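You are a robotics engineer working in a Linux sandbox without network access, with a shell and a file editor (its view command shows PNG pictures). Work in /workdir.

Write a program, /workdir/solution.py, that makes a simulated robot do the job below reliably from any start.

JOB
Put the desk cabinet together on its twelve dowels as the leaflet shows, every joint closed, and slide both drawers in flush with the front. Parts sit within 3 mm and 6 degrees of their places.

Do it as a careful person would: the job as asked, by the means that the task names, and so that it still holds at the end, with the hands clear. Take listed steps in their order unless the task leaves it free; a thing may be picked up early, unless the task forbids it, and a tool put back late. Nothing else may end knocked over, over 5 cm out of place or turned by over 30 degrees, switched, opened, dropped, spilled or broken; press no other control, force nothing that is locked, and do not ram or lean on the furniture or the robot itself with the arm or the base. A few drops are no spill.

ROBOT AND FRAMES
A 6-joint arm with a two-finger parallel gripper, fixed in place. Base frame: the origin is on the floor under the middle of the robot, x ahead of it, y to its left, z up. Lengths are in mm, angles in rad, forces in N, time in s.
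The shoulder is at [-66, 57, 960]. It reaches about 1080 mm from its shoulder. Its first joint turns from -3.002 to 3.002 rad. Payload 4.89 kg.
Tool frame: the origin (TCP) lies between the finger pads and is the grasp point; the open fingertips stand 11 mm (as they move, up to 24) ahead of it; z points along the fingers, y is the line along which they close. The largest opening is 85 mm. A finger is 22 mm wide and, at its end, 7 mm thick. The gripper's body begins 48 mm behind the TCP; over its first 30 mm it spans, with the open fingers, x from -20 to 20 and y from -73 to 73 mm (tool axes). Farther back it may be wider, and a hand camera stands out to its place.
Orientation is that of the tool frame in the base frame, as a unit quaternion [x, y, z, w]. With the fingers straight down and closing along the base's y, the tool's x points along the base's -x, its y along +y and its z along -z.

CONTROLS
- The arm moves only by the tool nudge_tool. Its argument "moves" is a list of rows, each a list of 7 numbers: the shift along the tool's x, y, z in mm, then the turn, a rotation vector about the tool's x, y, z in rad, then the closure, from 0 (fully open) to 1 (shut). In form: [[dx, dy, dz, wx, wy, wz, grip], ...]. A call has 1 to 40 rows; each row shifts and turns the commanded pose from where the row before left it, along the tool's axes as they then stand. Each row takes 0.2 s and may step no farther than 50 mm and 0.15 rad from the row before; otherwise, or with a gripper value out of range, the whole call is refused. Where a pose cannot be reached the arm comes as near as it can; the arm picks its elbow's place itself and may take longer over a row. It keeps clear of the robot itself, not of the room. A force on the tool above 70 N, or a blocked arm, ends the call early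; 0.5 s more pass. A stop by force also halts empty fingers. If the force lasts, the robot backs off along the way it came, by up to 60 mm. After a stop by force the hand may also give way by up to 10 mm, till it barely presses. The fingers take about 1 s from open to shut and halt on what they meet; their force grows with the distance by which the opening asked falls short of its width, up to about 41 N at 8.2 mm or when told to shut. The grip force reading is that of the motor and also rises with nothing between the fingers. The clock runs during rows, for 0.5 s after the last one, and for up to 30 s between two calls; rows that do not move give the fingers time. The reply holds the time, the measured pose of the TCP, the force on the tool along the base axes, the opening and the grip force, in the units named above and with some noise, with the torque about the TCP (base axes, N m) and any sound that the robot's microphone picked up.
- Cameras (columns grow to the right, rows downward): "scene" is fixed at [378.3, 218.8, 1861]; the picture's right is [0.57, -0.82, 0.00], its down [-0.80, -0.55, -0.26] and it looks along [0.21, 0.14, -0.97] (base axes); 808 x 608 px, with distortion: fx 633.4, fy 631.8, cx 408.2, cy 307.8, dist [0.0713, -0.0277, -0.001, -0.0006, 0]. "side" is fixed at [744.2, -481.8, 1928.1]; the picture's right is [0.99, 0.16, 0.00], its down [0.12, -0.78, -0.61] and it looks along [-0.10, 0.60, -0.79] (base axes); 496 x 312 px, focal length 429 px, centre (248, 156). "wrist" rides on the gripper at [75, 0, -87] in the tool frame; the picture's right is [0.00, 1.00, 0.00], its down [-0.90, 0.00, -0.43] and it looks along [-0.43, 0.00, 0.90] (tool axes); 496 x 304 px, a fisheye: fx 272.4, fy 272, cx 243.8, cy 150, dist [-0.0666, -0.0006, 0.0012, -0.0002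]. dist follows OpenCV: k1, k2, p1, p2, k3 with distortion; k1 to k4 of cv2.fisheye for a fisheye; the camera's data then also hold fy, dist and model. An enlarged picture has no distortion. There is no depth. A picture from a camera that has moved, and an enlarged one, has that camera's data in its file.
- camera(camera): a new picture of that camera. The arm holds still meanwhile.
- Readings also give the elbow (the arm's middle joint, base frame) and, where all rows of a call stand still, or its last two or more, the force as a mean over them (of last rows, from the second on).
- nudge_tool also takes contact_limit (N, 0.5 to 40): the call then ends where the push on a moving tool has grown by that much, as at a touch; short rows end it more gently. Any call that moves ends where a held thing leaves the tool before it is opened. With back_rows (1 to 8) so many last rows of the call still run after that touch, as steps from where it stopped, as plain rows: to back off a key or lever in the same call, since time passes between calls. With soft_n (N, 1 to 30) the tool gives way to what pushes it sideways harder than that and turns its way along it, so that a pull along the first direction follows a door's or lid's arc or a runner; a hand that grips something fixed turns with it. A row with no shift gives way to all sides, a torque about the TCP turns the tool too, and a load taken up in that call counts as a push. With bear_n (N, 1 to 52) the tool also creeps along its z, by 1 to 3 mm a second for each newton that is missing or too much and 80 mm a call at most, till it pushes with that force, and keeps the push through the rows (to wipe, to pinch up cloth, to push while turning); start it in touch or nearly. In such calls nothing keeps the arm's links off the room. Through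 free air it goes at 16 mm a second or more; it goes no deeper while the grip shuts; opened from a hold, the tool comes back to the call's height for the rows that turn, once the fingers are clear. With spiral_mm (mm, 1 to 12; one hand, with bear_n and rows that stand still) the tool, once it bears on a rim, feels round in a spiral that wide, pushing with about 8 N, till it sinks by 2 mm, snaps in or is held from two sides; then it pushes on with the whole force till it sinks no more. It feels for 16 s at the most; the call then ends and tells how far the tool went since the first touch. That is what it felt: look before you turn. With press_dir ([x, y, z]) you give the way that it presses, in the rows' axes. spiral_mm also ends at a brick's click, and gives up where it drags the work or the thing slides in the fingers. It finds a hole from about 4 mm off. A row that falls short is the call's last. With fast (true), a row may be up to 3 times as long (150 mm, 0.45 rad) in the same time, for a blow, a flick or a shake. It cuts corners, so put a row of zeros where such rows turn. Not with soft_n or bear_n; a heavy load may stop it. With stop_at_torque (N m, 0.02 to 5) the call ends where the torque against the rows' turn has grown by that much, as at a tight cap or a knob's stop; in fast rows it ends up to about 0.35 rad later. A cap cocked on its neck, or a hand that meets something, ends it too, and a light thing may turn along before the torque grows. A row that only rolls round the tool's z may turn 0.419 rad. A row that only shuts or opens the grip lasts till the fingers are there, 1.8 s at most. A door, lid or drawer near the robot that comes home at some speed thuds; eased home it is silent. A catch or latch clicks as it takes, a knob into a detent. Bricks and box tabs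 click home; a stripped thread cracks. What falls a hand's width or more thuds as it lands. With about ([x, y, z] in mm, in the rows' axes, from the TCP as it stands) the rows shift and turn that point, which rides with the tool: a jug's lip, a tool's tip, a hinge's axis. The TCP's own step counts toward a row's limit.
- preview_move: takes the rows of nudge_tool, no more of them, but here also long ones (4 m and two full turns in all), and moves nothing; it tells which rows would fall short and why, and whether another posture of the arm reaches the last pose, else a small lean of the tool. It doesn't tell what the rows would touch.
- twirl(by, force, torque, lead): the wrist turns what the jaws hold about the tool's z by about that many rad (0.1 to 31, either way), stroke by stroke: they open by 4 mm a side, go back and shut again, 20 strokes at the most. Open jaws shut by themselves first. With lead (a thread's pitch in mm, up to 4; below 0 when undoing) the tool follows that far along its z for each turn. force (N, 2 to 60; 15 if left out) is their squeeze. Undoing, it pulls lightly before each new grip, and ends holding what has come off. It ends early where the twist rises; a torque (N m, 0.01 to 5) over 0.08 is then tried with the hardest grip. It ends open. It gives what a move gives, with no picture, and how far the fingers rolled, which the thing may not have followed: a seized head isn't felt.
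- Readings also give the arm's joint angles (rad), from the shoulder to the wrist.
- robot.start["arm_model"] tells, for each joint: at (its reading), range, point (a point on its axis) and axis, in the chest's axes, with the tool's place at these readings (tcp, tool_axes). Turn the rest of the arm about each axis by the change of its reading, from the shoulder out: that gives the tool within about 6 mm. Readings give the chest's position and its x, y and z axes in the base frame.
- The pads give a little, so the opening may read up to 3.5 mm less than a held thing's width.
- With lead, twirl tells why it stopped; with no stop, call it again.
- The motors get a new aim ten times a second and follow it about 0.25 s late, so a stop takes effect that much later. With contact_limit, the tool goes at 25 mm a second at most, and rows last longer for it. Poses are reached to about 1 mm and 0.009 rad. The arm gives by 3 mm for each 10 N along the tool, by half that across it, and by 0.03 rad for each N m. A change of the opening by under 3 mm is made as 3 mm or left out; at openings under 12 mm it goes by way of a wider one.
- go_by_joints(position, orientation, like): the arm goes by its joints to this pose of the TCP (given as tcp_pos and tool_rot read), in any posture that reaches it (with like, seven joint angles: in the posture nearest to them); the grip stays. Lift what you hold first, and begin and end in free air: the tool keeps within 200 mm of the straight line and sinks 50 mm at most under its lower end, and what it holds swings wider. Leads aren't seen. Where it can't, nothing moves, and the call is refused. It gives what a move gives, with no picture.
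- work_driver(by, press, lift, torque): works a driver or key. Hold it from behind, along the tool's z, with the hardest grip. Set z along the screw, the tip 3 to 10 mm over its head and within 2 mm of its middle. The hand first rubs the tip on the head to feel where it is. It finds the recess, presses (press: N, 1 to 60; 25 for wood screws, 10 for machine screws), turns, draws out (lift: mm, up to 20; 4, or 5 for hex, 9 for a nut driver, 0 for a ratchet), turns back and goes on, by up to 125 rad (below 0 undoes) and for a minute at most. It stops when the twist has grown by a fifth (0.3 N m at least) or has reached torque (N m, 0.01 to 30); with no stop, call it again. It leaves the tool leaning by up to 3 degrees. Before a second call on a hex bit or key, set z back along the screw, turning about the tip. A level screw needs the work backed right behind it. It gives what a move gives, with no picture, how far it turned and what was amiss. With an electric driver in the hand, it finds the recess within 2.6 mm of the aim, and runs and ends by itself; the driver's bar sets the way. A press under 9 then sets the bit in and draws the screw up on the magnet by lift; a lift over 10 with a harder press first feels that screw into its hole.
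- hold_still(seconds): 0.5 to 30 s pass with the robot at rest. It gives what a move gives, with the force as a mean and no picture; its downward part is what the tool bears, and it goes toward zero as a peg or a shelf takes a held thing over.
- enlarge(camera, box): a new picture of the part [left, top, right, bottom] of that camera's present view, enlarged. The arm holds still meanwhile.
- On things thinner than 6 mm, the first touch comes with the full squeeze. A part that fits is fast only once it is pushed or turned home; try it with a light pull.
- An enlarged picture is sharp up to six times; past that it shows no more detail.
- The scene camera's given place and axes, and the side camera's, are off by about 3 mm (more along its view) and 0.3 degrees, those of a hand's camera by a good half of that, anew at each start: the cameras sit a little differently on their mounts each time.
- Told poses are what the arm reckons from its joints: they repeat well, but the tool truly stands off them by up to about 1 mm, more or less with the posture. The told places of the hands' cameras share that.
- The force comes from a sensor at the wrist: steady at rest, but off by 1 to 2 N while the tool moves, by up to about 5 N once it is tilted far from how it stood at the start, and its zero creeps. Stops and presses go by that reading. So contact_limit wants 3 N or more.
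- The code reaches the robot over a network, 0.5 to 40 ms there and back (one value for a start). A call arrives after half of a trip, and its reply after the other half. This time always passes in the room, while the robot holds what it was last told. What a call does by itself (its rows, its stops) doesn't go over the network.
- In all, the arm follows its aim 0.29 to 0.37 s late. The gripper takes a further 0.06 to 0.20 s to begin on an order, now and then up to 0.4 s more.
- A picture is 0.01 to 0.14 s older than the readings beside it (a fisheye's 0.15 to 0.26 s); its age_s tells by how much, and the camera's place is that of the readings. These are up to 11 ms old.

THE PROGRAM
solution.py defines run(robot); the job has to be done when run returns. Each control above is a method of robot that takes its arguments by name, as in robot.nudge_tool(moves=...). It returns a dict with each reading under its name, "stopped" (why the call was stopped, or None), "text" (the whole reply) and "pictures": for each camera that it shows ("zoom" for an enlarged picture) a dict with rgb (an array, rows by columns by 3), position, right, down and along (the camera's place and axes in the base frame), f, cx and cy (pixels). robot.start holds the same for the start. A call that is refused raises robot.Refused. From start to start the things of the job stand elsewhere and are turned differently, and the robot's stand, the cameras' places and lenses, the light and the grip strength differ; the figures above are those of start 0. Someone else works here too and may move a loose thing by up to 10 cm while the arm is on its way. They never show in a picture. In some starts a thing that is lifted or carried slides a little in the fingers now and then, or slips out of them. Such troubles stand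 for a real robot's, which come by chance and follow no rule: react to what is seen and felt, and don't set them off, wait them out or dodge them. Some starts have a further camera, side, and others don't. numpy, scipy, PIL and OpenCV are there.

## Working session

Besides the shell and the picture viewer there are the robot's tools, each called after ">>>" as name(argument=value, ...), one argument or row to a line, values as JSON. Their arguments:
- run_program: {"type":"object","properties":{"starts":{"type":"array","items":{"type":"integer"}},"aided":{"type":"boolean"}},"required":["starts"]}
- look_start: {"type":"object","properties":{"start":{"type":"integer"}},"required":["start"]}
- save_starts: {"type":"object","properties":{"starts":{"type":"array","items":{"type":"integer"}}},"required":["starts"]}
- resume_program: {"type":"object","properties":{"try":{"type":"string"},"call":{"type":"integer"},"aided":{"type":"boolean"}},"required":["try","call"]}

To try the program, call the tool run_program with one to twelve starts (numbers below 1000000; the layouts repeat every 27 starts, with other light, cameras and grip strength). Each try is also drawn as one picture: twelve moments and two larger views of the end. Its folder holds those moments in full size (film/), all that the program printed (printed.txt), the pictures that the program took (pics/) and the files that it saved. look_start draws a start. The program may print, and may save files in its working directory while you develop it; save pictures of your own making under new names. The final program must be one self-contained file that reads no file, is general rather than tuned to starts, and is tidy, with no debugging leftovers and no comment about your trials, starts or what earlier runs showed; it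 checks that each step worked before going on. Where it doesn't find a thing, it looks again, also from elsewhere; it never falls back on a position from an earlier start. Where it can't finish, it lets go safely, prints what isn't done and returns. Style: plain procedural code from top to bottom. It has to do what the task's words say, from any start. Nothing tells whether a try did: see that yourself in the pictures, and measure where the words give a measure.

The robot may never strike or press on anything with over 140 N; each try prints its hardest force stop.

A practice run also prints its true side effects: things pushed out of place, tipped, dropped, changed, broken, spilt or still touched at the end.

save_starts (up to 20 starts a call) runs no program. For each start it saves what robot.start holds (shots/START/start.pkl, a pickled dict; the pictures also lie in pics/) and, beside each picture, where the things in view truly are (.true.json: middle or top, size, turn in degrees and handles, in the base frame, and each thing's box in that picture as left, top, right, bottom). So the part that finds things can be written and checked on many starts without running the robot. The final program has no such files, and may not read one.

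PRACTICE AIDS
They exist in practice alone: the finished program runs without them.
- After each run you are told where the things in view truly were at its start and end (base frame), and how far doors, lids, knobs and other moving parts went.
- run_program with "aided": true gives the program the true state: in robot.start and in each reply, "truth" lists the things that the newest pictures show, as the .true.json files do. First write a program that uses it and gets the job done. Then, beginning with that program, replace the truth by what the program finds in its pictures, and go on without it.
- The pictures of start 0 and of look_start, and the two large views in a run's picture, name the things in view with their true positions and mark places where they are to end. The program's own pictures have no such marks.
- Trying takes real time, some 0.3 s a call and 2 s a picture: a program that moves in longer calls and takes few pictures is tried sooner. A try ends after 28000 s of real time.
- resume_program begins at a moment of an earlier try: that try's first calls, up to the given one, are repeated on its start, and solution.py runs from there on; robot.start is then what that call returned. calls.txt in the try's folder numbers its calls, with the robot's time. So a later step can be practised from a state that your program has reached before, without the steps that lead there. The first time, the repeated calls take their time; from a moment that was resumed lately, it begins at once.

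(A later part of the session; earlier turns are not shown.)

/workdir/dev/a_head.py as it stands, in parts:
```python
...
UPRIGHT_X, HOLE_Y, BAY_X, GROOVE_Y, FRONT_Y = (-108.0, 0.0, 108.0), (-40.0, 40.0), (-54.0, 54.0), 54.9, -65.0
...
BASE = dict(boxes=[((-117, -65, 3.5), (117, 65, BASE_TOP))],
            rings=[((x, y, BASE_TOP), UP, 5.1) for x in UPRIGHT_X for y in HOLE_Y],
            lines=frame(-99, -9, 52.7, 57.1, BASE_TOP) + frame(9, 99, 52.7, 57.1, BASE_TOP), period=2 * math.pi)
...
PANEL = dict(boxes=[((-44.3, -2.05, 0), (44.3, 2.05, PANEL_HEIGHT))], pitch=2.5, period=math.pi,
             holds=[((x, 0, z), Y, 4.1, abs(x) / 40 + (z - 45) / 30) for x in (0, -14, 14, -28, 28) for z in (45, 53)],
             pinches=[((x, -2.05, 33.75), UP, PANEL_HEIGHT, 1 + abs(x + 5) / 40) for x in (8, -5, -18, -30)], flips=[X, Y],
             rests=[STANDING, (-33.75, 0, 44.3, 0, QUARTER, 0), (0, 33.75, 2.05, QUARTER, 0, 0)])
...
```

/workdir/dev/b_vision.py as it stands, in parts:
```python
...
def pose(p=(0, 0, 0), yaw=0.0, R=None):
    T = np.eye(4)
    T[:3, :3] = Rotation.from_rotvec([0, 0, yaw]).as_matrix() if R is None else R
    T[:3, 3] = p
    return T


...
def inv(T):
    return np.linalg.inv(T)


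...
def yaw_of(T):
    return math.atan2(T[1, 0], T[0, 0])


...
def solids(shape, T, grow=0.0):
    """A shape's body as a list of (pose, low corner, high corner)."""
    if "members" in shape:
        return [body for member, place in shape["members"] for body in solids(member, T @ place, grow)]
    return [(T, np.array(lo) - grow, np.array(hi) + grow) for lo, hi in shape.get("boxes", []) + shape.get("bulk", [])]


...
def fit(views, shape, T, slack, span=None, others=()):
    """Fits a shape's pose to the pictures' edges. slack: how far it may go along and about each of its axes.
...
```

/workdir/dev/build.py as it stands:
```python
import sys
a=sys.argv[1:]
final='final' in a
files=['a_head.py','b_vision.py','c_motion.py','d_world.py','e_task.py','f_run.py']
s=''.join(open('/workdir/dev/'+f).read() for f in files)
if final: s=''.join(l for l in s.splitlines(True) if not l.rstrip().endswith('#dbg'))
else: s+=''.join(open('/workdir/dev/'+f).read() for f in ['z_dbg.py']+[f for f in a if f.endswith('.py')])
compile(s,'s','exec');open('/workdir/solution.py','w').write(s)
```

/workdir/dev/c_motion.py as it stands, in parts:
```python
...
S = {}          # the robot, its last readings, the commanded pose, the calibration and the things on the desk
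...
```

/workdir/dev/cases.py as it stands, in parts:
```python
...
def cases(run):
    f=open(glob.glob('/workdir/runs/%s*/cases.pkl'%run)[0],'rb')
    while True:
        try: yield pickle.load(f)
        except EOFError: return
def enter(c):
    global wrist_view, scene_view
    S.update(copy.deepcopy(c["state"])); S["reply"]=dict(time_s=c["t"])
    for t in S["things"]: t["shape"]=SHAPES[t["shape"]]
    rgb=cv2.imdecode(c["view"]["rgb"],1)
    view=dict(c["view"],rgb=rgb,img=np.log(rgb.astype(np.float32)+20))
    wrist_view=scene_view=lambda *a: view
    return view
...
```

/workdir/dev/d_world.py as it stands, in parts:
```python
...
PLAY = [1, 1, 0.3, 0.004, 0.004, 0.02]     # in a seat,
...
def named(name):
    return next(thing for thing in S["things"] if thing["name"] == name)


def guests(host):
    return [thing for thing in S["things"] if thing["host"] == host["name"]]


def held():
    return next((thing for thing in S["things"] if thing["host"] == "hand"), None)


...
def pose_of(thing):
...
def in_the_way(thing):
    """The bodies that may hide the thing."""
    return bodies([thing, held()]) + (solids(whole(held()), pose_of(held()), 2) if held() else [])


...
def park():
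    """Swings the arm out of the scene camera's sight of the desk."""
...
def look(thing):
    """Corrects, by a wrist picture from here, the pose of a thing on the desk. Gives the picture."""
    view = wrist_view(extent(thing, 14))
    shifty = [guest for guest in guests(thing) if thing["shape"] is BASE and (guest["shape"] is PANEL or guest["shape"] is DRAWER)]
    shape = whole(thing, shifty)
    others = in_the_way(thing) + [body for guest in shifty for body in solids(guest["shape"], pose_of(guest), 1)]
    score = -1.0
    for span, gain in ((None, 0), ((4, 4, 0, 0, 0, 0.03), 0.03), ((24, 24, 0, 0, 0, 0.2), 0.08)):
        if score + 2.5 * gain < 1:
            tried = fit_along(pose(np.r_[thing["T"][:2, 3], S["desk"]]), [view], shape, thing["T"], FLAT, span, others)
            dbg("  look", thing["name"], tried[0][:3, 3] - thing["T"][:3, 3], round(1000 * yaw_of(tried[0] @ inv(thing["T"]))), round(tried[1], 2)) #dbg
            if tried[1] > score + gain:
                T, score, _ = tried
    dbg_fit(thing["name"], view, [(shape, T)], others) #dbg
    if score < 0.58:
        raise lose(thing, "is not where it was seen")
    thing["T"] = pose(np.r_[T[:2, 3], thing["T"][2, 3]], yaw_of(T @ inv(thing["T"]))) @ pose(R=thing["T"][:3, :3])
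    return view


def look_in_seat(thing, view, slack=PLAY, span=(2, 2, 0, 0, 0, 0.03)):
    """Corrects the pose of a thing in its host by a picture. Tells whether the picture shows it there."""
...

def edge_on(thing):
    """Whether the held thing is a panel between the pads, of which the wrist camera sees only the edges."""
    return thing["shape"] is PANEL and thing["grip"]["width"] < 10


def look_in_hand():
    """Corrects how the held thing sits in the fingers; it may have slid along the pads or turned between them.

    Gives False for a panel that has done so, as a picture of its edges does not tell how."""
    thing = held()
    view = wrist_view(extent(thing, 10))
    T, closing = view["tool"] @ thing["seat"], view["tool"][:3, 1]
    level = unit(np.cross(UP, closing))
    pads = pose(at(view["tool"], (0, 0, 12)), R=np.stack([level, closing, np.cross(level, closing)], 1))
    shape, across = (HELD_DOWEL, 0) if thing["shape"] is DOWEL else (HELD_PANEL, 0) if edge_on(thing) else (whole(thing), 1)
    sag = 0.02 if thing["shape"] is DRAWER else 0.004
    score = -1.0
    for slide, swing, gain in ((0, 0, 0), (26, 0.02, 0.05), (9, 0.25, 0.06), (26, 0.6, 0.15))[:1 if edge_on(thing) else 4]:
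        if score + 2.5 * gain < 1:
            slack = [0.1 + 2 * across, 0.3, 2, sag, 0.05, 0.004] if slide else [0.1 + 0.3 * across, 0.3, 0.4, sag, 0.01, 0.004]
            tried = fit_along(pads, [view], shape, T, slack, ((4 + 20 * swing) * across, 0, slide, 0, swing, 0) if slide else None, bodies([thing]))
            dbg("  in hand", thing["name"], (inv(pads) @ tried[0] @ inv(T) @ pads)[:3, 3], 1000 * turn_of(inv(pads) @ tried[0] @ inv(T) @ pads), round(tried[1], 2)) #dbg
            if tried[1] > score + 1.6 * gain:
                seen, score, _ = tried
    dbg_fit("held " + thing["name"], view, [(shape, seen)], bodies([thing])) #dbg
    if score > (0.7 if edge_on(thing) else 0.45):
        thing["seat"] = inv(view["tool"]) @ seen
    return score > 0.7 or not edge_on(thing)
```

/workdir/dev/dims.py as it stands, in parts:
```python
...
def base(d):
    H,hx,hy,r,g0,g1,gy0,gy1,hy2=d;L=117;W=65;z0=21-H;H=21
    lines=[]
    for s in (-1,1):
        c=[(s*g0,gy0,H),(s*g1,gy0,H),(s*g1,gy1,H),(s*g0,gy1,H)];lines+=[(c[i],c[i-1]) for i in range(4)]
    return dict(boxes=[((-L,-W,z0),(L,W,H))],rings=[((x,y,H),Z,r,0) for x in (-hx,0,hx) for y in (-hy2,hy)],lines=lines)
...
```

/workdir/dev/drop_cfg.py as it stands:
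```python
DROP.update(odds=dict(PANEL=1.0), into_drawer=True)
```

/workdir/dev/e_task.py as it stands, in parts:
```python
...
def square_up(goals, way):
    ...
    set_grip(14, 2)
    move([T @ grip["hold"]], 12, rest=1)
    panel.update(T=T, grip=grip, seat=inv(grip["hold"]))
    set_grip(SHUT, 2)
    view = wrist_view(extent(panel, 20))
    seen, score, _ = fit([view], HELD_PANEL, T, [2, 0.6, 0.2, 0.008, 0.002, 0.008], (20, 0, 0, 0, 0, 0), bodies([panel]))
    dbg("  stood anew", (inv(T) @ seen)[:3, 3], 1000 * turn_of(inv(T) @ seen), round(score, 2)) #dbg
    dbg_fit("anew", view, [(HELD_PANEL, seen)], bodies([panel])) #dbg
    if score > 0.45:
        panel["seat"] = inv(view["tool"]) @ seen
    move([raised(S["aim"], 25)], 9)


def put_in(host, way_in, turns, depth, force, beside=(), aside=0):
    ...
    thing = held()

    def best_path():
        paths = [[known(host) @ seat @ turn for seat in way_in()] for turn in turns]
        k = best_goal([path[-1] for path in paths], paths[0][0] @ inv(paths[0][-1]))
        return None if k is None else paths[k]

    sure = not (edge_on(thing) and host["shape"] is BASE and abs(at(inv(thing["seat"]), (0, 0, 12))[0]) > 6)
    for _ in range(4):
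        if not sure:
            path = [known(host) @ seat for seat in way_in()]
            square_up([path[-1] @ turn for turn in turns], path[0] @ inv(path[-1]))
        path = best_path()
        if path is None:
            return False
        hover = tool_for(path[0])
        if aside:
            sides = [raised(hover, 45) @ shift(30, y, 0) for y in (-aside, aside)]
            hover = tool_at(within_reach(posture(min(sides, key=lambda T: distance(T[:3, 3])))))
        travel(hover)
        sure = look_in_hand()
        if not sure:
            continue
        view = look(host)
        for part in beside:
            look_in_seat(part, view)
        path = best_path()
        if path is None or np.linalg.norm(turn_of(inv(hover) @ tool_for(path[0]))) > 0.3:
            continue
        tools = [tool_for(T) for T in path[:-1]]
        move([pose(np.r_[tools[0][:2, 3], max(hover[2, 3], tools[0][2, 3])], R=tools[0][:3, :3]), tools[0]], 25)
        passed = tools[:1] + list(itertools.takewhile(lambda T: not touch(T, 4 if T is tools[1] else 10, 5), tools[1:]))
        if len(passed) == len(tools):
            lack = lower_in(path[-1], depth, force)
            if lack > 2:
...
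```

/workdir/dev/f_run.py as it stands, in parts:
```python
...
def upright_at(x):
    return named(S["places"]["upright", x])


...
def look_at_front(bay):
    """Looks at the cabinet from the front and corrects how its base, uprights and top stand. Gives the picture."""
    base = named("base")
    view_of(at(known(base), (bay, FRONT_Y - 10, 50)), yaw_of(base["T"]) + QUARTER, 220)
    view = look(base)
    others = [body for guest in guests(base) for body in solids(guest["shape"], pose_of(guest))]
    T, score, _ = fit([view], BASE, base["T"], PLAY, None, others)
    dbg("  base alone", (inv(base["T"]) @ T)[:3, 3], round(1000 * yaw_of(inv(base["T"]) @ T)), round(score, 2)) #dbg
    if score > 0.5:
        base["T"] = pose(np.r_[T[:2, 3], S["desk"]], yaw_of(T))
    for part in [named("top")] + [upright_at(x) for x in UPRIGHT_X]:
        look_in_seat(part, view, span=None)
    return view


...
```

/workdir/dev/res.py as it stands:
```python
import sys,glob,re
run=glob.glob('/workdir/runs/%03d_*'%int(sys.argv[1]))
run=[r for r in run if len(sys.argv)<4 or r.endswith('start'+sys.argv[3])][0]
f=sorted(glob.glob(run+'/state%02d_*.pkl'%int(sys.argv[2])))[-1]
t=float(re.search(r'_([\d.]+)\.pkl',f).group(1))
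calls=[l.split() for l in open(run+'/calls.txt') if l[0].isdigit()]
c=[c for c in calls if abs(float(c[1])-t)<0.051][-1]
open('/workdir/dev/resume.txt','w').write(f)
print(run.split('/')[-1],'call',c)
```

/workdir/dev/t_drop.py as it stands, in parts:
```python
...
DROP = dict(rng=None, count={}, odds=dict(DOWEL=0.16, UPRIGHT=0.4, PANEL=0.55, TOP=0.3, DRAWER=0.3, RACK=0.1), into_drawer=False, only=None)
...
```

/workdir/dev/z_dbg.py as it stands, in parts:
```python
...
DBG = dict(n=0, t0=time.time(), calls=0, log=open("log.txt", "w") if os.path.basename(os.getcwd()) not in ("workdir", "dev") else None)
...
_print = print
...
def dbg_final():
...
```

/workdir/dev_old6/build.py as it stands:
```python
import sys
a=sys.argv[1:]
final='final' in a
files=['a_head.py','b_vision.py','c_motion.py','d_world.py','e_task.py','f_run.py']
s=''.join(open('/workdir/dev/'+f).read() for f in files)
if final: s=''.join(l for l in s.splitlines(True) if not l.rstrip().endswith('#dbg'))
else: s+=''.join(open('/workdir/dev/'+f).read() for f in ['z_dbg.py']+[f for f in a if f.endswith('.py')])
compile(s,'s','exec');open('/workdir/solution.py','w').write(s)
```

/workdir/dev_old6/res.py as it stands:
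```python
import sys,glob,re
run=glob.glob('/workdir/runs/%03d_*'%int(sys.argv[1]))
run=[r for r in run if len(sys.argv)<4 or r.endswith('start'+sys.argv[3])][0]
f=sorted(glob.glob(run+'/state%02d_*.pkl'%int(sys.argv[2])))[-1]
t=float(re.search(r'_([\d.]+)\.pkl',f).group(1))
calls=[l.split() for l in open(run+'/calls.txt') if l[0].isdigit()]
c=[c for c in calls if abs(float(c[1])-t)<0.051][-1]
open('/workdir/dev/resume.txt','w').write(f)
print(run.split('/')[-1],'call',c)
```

```bash
cd /workdir && for f in runs/02[1-6]*/log.txt; do grep -E "pick back panel|in hand back panel|lowered" $f | awk '/pick/{sub(/.*lean/,"lean"); printf "\n%s | ", $0; n=0} /in hand/{ if(n<2) printf "%s ", $NF; n++ } /lowered/{n=99}' ; done | cut -c1-70 | paste - - ; grep -c edge_on dev/d_world.py
```

```text
	lean 0 room 7.9 [ 0.   0.  68.9]   | 0.95 
lean 10 room 7.9 [ 4.1  0.  68.5]   | 0.89 	lean 0 room 7.9 [ 0.   0.  68.9]   | 0.96 
lean 0 room 7.9 [ 0.   0.  68.9]   | 0.95 	lean 0 room 7.9 [ 0.   0.  68.9]   | 
lean 10 room 7.9 [ 4.1  0.  68.5]   | 0.9 	lean 10 room 7.9 [ 4.1  0.  68.5]   | 0.94 
lean 0 room 7.9 [ 0.   0.  68.9]   | 0.88 	lean 20 room 7.9 [ 8.2  0.  67.4]   | 
lean 50 room 2.5 [-10.8  17.2  33.8]  pinch | 0.96 	lean 50 room 4.7 [-15.3   0.   63.3]   | 0.68 0.9 
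lean 0 room 7.9 [ 0.   0.  68.9]   | 0.89 	lean 0 room 7.9 [ 0.   0.  68.9]   | 0.94 
lean 0 room 7.9 [ 0.   0.  68.9]   | 0.91 	lean 0 room 7.9 [ 0.   0.  68.9]   | 0.92 
lean 0 room 7.9 [ 0.   0.  68.9]   | 0.49 0.98 	lean 0 room 7.9 [ 0.   0.  68.9]   | 0.95 
lean 0 room 7.9 [ 0.   0.  68.9]   | 0.85 0.84 	lean 0 room 7.9 [ 0.   0.  68.9]   | 0.89 
lean 10 room 7.9 [18.1  0.  68.5]   | 0.9 	lean 40 room 7.9 [15.3  0.  71.3]   | 0.9 
lean 20 room 7.4 [22.2  0.  67.4]   | 0.36 0.65 	lean 0 room 7.9 [ 0.   0.  68.9]   | 0.95 
lean 0 room 7.9 [ 0.   0.  68.9]   | 0.74 0.94 	lean 10 room 7.9 [ 4.1  0.  68.5]   | 0.91 
lean 10 room 7.9 [ 4.1  0.  68.5]   | 0.89 	lean 0 room 7.9 [ 0.   0.  68.9]   | 0.93 
lean 0 room 7.9 [ 0.   0.  68.9]   | 0.92 	lean 0 room 7.9 [ 0.   0.  68.9]   | 0.89 
lean 0 room 7.9 [ 0.   0.  68.9]   | 0.5 0.81 	lean 4 room 7.9 [ 0.   0.  68.9]   | 0.83 0.87 
lean 20 room 7.4 [22.2  0.  67.4]   | 0.42 0.71 	lean 40 room 2.9 [29.3  0.  71.3]   | 0.93 0.97 
lean 30 room 7.9 [11.9  0.  73.7]   | 	lean 30 room 7.9 [25.9  0.  73.7]   | 0.64 0.67 
lean 30 room 7.9 [11.9  0.  65.7]   | 	lean 5 room 8.5 [-28.9  18.   33.8]  pinch | 
lean 7 room 8.5 [-7.4 17.9 33.8]  pinch | 	lean 20 room 7.4 [22.2  0.  67.4]   | 0.86 0.93 
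lean 40 room 2.8 [29.3  0.  71.3]   | 0.93 	lean 20 room 6.5 [22.2  0.  67.4]   | 0.65 0.66 
lean 20 room 6.8 [-22.2   0.   67.4]   | 	
5
```

```bash
cd /workdir && python3 - <<'EOF'
def sub(path, old, new):
    s=open(path).read()
    assert s.count(old)==1,(path,old,s.count(old))
    open(path,'w').write(s.replace(old,new))
sub('dev/d_world.py','''    if score > (0.7 if edge_on(thing) else 0.45):
        thing["seat"] = inv(view["tool"]) @ seen
    return score > 0.7 or not edge_on(thing)''','''    if score > 0.45:
        thing["seat"] = inv(view["tool"]) @ seen
    return score > least or not edge_on(thing)''')
sub('dev/d_world.py','''def look_in_hand():''','''def look_in_hand(least=0.7):''')
sub('dev/d_world.py','''    Gives False for a panel that has done so, as a picture of its edges does not tell how."""''','''    Gives False for a panel that seems to have done so, by a score under the least; a picture of its edges does not tell how."""''')
sub('dev/e_task.py','''    for _ in range(4):
        if not sure:''','''    for least in (0.8, 0.75, 0.65, 0.5):
        if not sure:''')
sub('dev/e_task.py','''        sure = look_in_hand()
        if not sure:''','''        sure = look_in_hand(least)
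        if not sure:''')
EOF
cat > /tmp/ba.py <<'EOF'
exec(open('/workdir/dev/cases.py').read())
def dbg(*a): pass
for run in sys.argv[1:]:
  for c in cases(run):
    if c["caller"]=="look" and c["name"]=="base" and any(t["host"]=="hand" and t["shape"]=="PANEL" for t in c["state"]["things"]):
        view=enter(c); base=named("base"); T0=base["T"]
        look(base); T1=base["T"]
        others=[body for guest in guests(base) for body in solids(guest["shape"], pose_of(guest))]+solids(PANEL,pose_of(held()),2)
        T,score,m=fit([view],BASE,base["T"],PLAY,None,others)
        f=lambda A,B:"%5.1f %5.1f %4.0f"%(*(inv(A)@B)[:2,3],1000*yaw_of(inv(A)@B))
        _print(run,"%4.0f"%c["t"],"whole",f(T0,T1),"  alone-whole",f(T1,T),"score %.2f n %d"%(score,len(m[0]["P"])))
EOF
python3 dev/build.py; python3 /tmp/ba.py 021 022_start2 022_start3 022_start5 022_start6 023_start0 023_start4 023_start7 023_start8 023_start9 023_start10 023_start11 023_start12 026
```

```text
021  472 whole   0.3   0.3    1   alone-whole  -0.0  -0.1   -0 score 0.98 n 74
021  515 whole  -0.2  -0.5   -1   alone-whole   0.0  -0.0    1 score 0.98 n 92
021  551 whole   0.2  -0.1   -1   alone-whole  -0.0  -0.0    2 score 0.98 n 96
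022_start2  472 whole   0.2  -0.6   -2   alone-whole  -0.1   0.3    4 score 0.97 n 83
022_start2  514 whole  -0.3   0.3    1   alone-whole   0.0   0.0    4 score 0.99 n 105
022_start3  475 whole   0.7   0.5    1   alone-whole   1.1   0.0   -1 score 0.99 n 111
022_start3  520 whole   0.0  -0.5   -0   alone-whole  -0.0  -0.0   -1 score 0.99 n 91
022_start5  414 whole  -0.1   0.3   -2   alone-whole   0.3   0.0    1 score 0.97 n 241
022_start5  770 whole  -0.8  -0.3   -3   alone-whole   0.1   0.2    3 score 0.92 n 220
022_start6  571 whole   0.8  -0.1   -3   alone-whole  -0.1   0.2    3 score 0.96 n 91
022_start6  620 whole  -0.4   0.0    1   alone-whole  -0.0  -0.0    1 score 0.95 n 105
023_start0  564 whole   0.1  -0.1   -2   alone-whole  -0.0   0.0    0 score 0.98 n 72
023_start0  616 whole  -0.0  -0.1    0   alone-whole  -0.1  -0.0    2 score 0.96 n 103
023_start4  458 whole  -0.3   0.2   -1   alone-whole   0.4  -0.1    1 score 0.97 n 233
023_start4  516 whole   0.2   0.1   -1   alone-whole  -0.1  -0.2    2 score 0.94 n 163
023_start7  375 whole  -0.3   0.2   -1   alone-whole   1.1  -0.0   -1 score 0.98 n 115
023_start7  420 whole  -0.0   0.0    1   alone-whole  -0.0  -0.1   -0 score 0.99 n 93
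023_start8  373 whole   1.0  -0.2    1   alone-whole  -0.0   0.0   -1 score 0.97 n 74
023_start8  423 whole  -0.1   0.5   -0   alone-whole  -0.0  -0.1   -0 score 0.98 n 107
023_start9  446 whole   0.3   0.2   -0   alone-whole   0.2  -0.1   -2 score 0.95 n 84
023_start9  511 whole  -0.1   0.2   -3   alone-whole   0.0  -0.0    2 score 0.96 n 108
023_start9  715 whole  -0.1  -0.1    3   alone-whole   0.0  -0.1    0 score 0.95 n 106
023_start10  429 whole  -0.4   0.3   -2   alone-whole  -0.6  -0.1   -1 score 0.97 n 238
023_start10  472 whole  -0.4   0.0   -2   alone-whole   0.1  -0.1    2 score 0.97 n 233
023_start11  401 whole   0.8   0.5   -5   alone-whole  -0.2   0.2   -3 score 0.96 n 86
023_start11  454 whole  -0.7  -0.1    4   alone-whole  -0.0  -0.1   -6 score 0.95 n 92
023_start12  387 whole  -0.1   0.3    0   alone-whole   0.2  -0.2   -0 score 0.88 n 101
023_start12  438 whole  -0.3  -0.3    2   alone-whole  -0.0   0.0   -1 score 0.99 n 7
026  536 whole  -0.5  -0.4   -1   alone-whole  -0.5   0.1    3 score 0.88 n 147
026  607 whole  -1.0   0.7   -2   alone-whole  -0.0  -0.3    7 score 0.86 n 53
026  717 whole  -0.7  -0.1   -9   alone-whole  -0.0  -0.8   16 score 0.94 n 86
026  755 whole  -0.0   0.3    4   alone-whole  -0.3  -0.9   12 score 0.94 n 91
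```

```bash
cd /workdir && python3 - <<'EOF'
def sub(path, old, new):
    s=open(path).read()
    assert s.count(old)==1,(path,old,s.count(old))
    open(path,'w').write(s.replace(old,new))
sub('dev/d_world.py','''def edge_on(thing):''','''def look_at_parts(host, parts, view, span=(2, 2, 0, 0, 0, 0.03)):
    """Corrects by a picture how the host itself stands, and then these parts, which have play in it."""
    others = in_the_way(host) + [body for guest in guests(host) for body in solids(guest["shape"], pose_of(guest))]
    T, score, _ = fit([view], host["shape"], host["T"], PLAY, None, others)
    dbg("  base alone", (inv(host["T"]) @ T)[:3, 3], round(1000 * yaw_of(inv(host["T"]) @ T)), round(score, 2)) #dbg
    if score > 0.5:
        host["T"] = pose(np.r_[T[:2, 3], S["desk"]], yaw_of(T))
    for part in parts:
        look_in_seat(part, view, span=span)


def edge_on(thing):''')
sub('dev/e_task.py','''        for part in beside:
            look_in_seat(part, view)
''','''        if beside:
            look_at_parts(host, beside, view)
''')
s=open('dev/f_run.py').read()
a=s.index('    others = [body for guest in guests(base) for body in solids(guest["shape"], pose_of(guest))]'); b=s.index('    return view\n\n\ndef start_drawer')
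s=s[:a]+'''    look_at_parts(base, [named("top")] + [upright_at(x) for x in UPRIGHT_X], view, None)
'''+s[b:]
open('dev/f_run.py','w').write(s)
EOF
cat > dev/t_slid.py <<'EOF'


_look_in_hand = look_in_hand
def look_in_hand(*a):
    said = _look_in_hand(*a)
    if held()["shape"] is PANEL and held()["name"] not in DBG:
        DBG[held()["name"]] = 1
        dbg("TEST: pretend that the panel slid", said)
        return False
    return said
EOF
python3 dev/build.py t_slid.py && python3 dev/res.py 23 12 13
```

```text
023_start13 call ['289', '515.1', 's', 'nudge_tool']
```

>>> resume_program(
  try="023_start13",
  call=289,
  aided=true,
)

```text
start 13: the program ran to its end; ended at 1283 s after 417 calls; force stops 0; side effects: none; picture: runs/027_start13/film.png
truly, at the start (base frame, mm): cabinet base middle [783.0, 275.0, 750.0], turned -49.0 degrees; beech dowel middle [437.0, 345.0, 762.0], turned -38.0 degrees; beech dowel middle [468.0, 321.0, 762.0], turned -38.0 degrees; beech dowel middle [499.0, 296.0, 762.0], turned -38.0 degrees; beech dowel middle [531.0, 271.0, 762.0], turned -38.0 degrees; beech dowel middle [461.0, 377.0, 762.0], turned -38.0 degrees; beech dowel middle [493.0, 352.0, 762.0], turned -38.0 degrees; beech dowel middle [524.0, 327.0, 762.0], turned -38.0 degrees; beech dowel middle [556.0, 302.0, 762.0], turned -38.0 degrees; beech dowel middle [486.0, 408.0, 762.0], turned -38.0 degrees; beech dowel middle [518.0, 383.0, 762.0], turned -38.0 degrees; beech dowel middle [549.0, 359.0, 762.0], turned -38.0 degrees; beech dowel middle [580.0, 334.0, 762.0], turned -38.0 degrees; cabinet upright middle [683.0, 137.0, 770.0], turned -112.0 degrees; cabinet upright middle [773.0, 60.0, 770.0], turned -46.0 degrees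; cabinet upright middle [949.0, -23.0, 770.0], turned -60.0 degrees
truly, at the end (base frame, mm): cabinet base middle [780.0, 278.0, 750.0], turned -49.0 degrees; cabinet upright middle [780.0, 279.0, 791.0], turned -50.0 degrees; cabinet upright middle [710.0, 359.0, 791.0], turned -49.0 degrees; cabinet upright middle [851.0, 196.0, 791.0], turned -49.0 degrees; thin back panel middle [788.0, 356.0, 786.0], turned -49.0 degrees; yellow drawer middle [729.0, 306.0, 790.0], turned -49.0 degrees; thin back panel middle [859.0, 275.0, 786.0], turned 131.0 degrees; teal drawer middle [801.0, 225.0, 790.0], turned -49.0 degrees; cabinet top middle [780.0, 278.0, 843.0], turned 131.0 degrees
[531] back panel: the back panel 2 slipped in the fingers
[1283] The cabinet is together and both drawers are in.
[1283] TRUE beech dowel 1 ['77']
[1283] TRUE cabinet base (0 0 10 y-0 t0)
[1283] TRUE cabinet top (0 0 103 y-0 t0)
[1283] TRUE cabinet upright (-107 1 51 y-0 t0) (-1 1 51 y-1 t0) (108 -0 51 y-0 t0)
[1283] TRUE teal drawer (54 -19 50 y-0 t0)
[1283] TRUE thin back panel (-53 57 46 y-0 t4) (54 58 46 y-0 t4)
[1283] TRUE yellow drawer (-55 -20 50 y-0 t0)
```

```bash
cd /workdir && grep -v "  check " runs/027*/log.txt | cut -c1-200 | awk '/=== step 14/{exit} {print}'; echo ...; awk '/=== step 21/{p=1} p' runs/027*/log.txt | grep -vE "  check |  seat |  look |base alone" | cut -c1-170
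```

```text
[515] === step 12 back panel (-54.0,) real 1 cpu 0
[515] pick back panel 2 lean 20 room 7.4 [22.2  0.  67.4]  
[524]   look rack [ 1.2  0.7 -0.2] 3 0.85
[524]   look rack [ 1.1  0.7 -0.2] 3 0.85
[524]   seat back panel 2 [0.1 0.1 0.1] [-0.1 -0.7 -0.8] 0.94
[529]   gripped 3.9 [-0.2  0.5  0.4]
[531] !!!! back panel: the back panel 2 slipped in the fingers
[534]      mv {'contact_limit': 15} p [1023.3  -60.1  852.3] F [ 0.1  0.1 -0.6] M [-0.05, -0.04, 0.0] w 0.0 stopped in row 4: the held thing left the tool; the commanded pose is now the measured one
[544]     guess back panel 2 [1034.3  -74.1  814. ] [-73.4  -0.  -67.9] 0.78 0.78 80
[544]     guess back panel 2 [1032.1  -71.6  813.6] [62.8 -0.2 77.8] 0.76 0.76 78
[544]     guess back panel 2 [1038.1  -78.9  802.9] [20.2 -0.8 97.9] 0.75 0.75 75
[560]     inspected back panel 2 [1039.2  -80.2  794.1] [  0.   -1.3 100. ] 0.66 0.66 [13, 16, 95, 63, 22, 8, 44, 11]
[573]     inspected back panel 2 [1055.9  -99.   780.7] [ 3.  -1.4 99.9] 0.36 0.36 [4]
[577]     guess back panel 2 [1073.1  -82.9  769.8] [  0.  -48.   87.7] 0.57 0.57 32
[577]     guess back panel 2 [1064.8  -83.1  790.3] [ -1.8 -47.8  87.8] 0.5 0.5 25
[577]     guess back panel 2 [1041.5  -80.7  778. ] [  1.1   0.  100. ] 0.48 0.48 22
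[592]     inspected back panel 2 [1039.5  -79.9  781.1] [  0.   -1.2 100. ] 0.78 0.78 [0, -5, 119, 119]
[592] pick back panel 2 lean 20 room 7.4 [22.2  0.  67.4]  
[595]   look back panel 2 [-0.5  0.3 -0. ] 0 0.93
[600]   gripped 3.9 [0.3 0.8 0.1]
[601] square up at [920.  -80.  740.1] lean 0 [ 0.   0.  68.9]
[608]   stands at 1.1
[614]   stood anew [-0.9  0.1  0. ] [-2.5 -2.  -1.2] 0.92
[622]   in hand back panel 2 [ 0.  -0.1  0. ] [-0.1 -0.1 -0.2] 0.9
[622] TEST: pretend that the panel slid True
[622] square up at [860.  360.  740.1] lean 0 [ 0.   0.  76.9]
[630]   stands at 0.7
[634]   stood anew [-0.5  0.1  0.2] [-1.7 -2.6 -0.2] 0.94
[640]   in hand back panel 2 [0.2 0.  2. ] [ 0.  -1.   0.9] 0.93
[640]   look base [-0.9  0.1 -0.8] -1 0.78
[640]   look base [-0.9  0.1 -0.8] -1 0.78
[640]   look base [-0.9  0.1 -0.8] -1 0.78
[640]   base alone [-0.   0.2  0.1] 2 0.89
[640]   seat upright 2 [ 0.1 -0.1  0.2] [ 4.5 -0.4  0.7] 0.81
[640]   seat upright 3 [ 0.2 -0.6  0. ] [-0.1 -0.3  1.9] 0.9
[657]   lowered 0.3 [0.3 0. ]
[665]   pressed -0.18
[666] === step 13 back panel (54.0,) real 148 cpu 15
[666] pick back panel 1 lean 40 room 3.0 [29.3  0.  71.3]  
[677]   look rack [-0.3  0.8 -0.4] -2 0.92
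[677]   look rack [-0.3  0.8 -0.4] -2 0.92
[677]   seat back panel 1 [ 0.2  0.1 -0. ] [-0.1  0.3 -1.1] 0.96
[682]   gripped 3.9 [-0.8  0.6  1.3]
[683] square up at [920.  -60.  740.1] lean 0 [ 0.   0.  68.9]
[690]   stands at 0.1
[698]   stood anew [-0.6  0.1  0. ] [-0.8  1.4 -0.2] 0.91
[710]   in hand back panel 1 [-0.  -0.2 -0.2] [-0.4 -0.9 -0. ] 0.94
[710] TEST: pretend that the panel slid True
[710] square up at [860.  360.  740.1] lean 0 [ 0.   0.  68.9]
[717]   stands at 0.6
[722]   stood anew [ 0.  -0.1  0.1] [ 2.5  2.7 -0.7] 0.94
[729]   in hand back panel 1 [ 0.  -0.   0.1] [-0.1 -0.6  0.7] 0.91
[729]   look base [ 0.2 -0.2 -0.2] -2 0.76
[729]   look base [ 0.2 -0.2 -0.2] -2 0.76
[729]   look base [ 0.2 -0.2 -0.2] -2 0.76
[729]   base alone [-0.   0.   0.1] 4 0.94
[729]   seat upright 3 [-0.   0.4  0.2] [ 1.2 -0.6 -4.6] 0.86
[729]   seat upright 1 [-0.4  0.3 -0. ] [-2.  -1.2 -3.6] 0.88
[745]   lowered -0.0 [-0.5  0.1]
[752]   pressed 0.02
...
[1100] === step 21 drawer (-54.0,) real 811 cpu 28
[1107] front colour 0.89660025
[1111] pick yellow drawer lean 0 room 4.0 [  0.  -51.5  68. ]  
[1122]   gripped 12.0 [-0.1  0.3  0.7]
[1128]   in hand yellow drawer [-0.2 -0.1 -0.2] [-2.4  7.1  0.2] 0.91
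[1134]   corner [ 2.2 -0.3 -0.3] [-2.3  1.5 -0.7]
[1136]   drawer depth 12.6 [ 0.  -0.2 -0.9]
[1144]   drawer depth 77.7 [ 0.2 -1.1 -1.4]
[1145]   rests at [ 0.1 -0.1  0.8]
[1155]   proud 36.43
[1164]   proud 4.77
[1173]   proud 0.1
[1173] === step 22 drawer (54.0,) real 935 cpu 31
[1184] move teal drawer from [1093.7  131.6  740.1] to [920.  100.  740.1] [0. 0. 1.] None
[1184] pick teal drawer lean 30 room 5.8 [-41.2 -21.   49.7]  
[1198]   gripped 6.0 [-0.5 -0.4  1.4]
[1203]   in hand teal drawer [ 0.8 -0.2 -0.2] [ 3.8 -4.5 -2. ] 0.74
[1203]   in hand teal drawer [ 1.  -0.2 -0.3] [ 2.6 -5.5 -3.3] 0.74
[1203]   in hand teal drawer [ 1.  -0.2 -0.3] [ 2.6 -5.5 -3.3] 0.74
[1209] pick teal drawer lean 0 room 4.3 [  0.  -51.5  68. ]  
[1221]   gripped 12.0 [0.7 0.  0.5]
[1226]   in hand teal drawer [-0.6 -0.1 -0.2] [ 1.5  5.6 -1.6] 0.91
[1232]   corner [-1.7 -0.   0.2] [ 0.9 -2.8 -0.6]
[1234]   drawer depth 12.8 [ 0.6 -2.  -0.6]
[1242]   drawer depth 73.7 [0.4 1.5 2.4]
[1243]   rests at [ 0.1 -4.5  4. ]
[1252]   proud 38.91
[1262]   proud 4.17
[1271]   proud -0.35
[1271] === step 23 put the rack back () real 1100 cpu 37
[1271] === step 24 check the drawers () real 1100 cpu 37
[1274]   proud -0.51
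[1276]   proud -0.43
[1276] === step 25 clear the hand () real 1105 cpu 38
[1283] !!!! The cabinet is together and both drawers are in.
[1283] !!!! TRUE beech dowel 1 ['77']
[1283] !!!! TRUE cabinet base (0 0 10 y-0 t0)
[1283] !!!! TRUE cabinet top (0 0 103 y-0 t0)
[1283] !!!! TRUE cabinet upright (-107 1 51 y-0 t0) (-1 1 51 y-1 t0) (108 -0 51 y-0 t0)
[1283] !!!! TRUE teal drawer (54 -19 50 y-0 t0)
[1283] !!!! TRUE thin back panel (-53 57 46 y-0 t4) (54 58 46 y-0 t4)
[1283] !!!! TRUE yellow drawer (-55 -20 50 y-0 t0)
```

```bash
cd /workdir && cat >> dev/t_drop.py <<'EOF'


class _Enough(BaseException):
    pass


_dbg_step = dbg_step


def dbg_step(k, name, where):
    _dbg_step(k, name, where)
    if k > DROP.get("last", 99):
        raise _Enough


_run2 = run


def run(robot):
    try:
        _run2(robot)
    except _Enough:
        park()
        dbg_final()
EOF
echo 'DROP.update(odds=dict(PANEL=1.0), into_drawer=True, last=13)' > dev/drop_cfg.py
python3 dev/build.py t_drop.py && python3 dev/res.py 23 12 13
```

```text
023_start13 call ['289', '515.1', 's', 'nudge_tool']
```

>>> resume_program(
  try="023_start13",
  call=289,
  aided=true,
)

```text
start 13: the program ran to its end; ended at 4085 s after 899 calls; force stops 0; side effects: none; picture: runs/028_start13/film.png
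truly, at the start (base frame, mm): cabinet base middle [783.0, 275.0, 750.0], turned -49.0 degrees; beech dowel middle [437.0, 345.0, 762.0], turned -38.0 degrees; beech dowel middle [468.0, 321.0, 762.0], turned -38.0 degrees; beech dowel middle [499.0, 296.0, 762.0], turned -38.0 degrees; beech dowel middle [531.0, 271.0, 762.0], turned -38.0 degrees; beech dowel middle [461.0, 377.0, 762.0], turned -38.0 degrees; beech dowel middle [493.0, 352.0, 762.0], turned -38.0 degrees; beech dowel middle [524.0, 327.0, 762.0], turned -38.0 degrees; beech dowel middle [556.0, 302.0, 762.0], turned -38.0 degrees; beech dowel middle [486.0, 408.0, 762.0], turned -38.0 degrees; beech dowel middle [518.0, 383.0, 762.0], turned -38.0 degrees; beech dowel middle [549.0, 359.0, 762.0], turned -38.0 degrees; beech dowel middle [580.0, 334.0, 762.0], turned -38.0 degrees; cabinet upright middle [683.0, 137.0, 770.0], turned -112.0 degrees; cabinet upright middle [773.0, 60.0, 770.0], turned -46.0 degrees; cabinet upright middle [949.0, -23.0, 770.0], turned -60.0 degrees
truly, at the end (base frame, mm): cabinet base middle [780.0, 278.0, 750.0], turned -49.0 degrees; beech dowel middle [524.0, 327.0, 762.0], turned -38.0 degrees; beech dowel middle [556.0, 302.0, 762.0], turned -38.0 degrees; beech dowel middle [486.0, 408.0, 762.0], turned -38.0 degrees; beech dowel middle [518.0, 383.0, 762.0], turned -38.0 degrees; beech dowel middle [549.0, 359.0, 762.0], turned -38.0 degrees; beech dowel middle [580.0, 334.0, 762.0], turned -38.0 degrees; cabinet upright middle [780.0, 278.0, 791.0], turned -49.0 degrees; cabinet upright middle [709.0, 359.0, 791.0], turned -49.0 degrees; cabinet upright middle [852.0, 196.0, 791.0], turned -49.0 degrees; thin back panel middle [796.0, 3.0, 790.0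], turned 36.0 degrees; yellow drawer middle [929.0, 93.0, 769.0], turned 52.0 degrees; thin back panel middle [850.0, 24.0, 780.0], turned -54.0 degrees; teal drawer middle [1086.0, 126.0, 769.0], turned -48.0 degrees; cabinet top middle [610.0, 475.0, 762.0], turned -53.0 degrees
[544] back panel: the back panel 2 slipped in the fingers
[591] back panel: the rack slipped in the fingers
[1264] back panel: the rack was not found
[1970] TEST drop back panel 2 at [919.  128.1 857.6]
[1980] back panel: the back panel 2 slipped in the fingers
[2376] back panel: the drawer 1 is not where it was seen
[3495] back panel: the rack is not where it was seen
[3791] back panel: the back panel 2 was not found
[4085] Not done: back panel, back panel, upper dowel, upper dowel, upper dowel, upper dowel, upper dowel, upper dowel, top, drawer, drawer, put the rack back, check the drawers, clear the hand
[4085] TRUE beech dowel 6 ['22']
[4085] TRUE cabinet base (0 0 10 y-0 t0)
[4085] TRUE cabinet top (-260 2 22 y-4 t0)
[4085] TRUE cabinet upright (-108 0 51 y-0 t0) (0 0 51 y-0 t0) (109 0 51 y-0 t0)
[4085] TRUE teal drawer (316 130 29 y1 t0)
[4085] TRUE thin back panel (217 -169 50 y85 t90) (237 -115 40 y-5 t6)
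[4085] TRUE yellow drawer (237 -10 29 y-79 t0)
```

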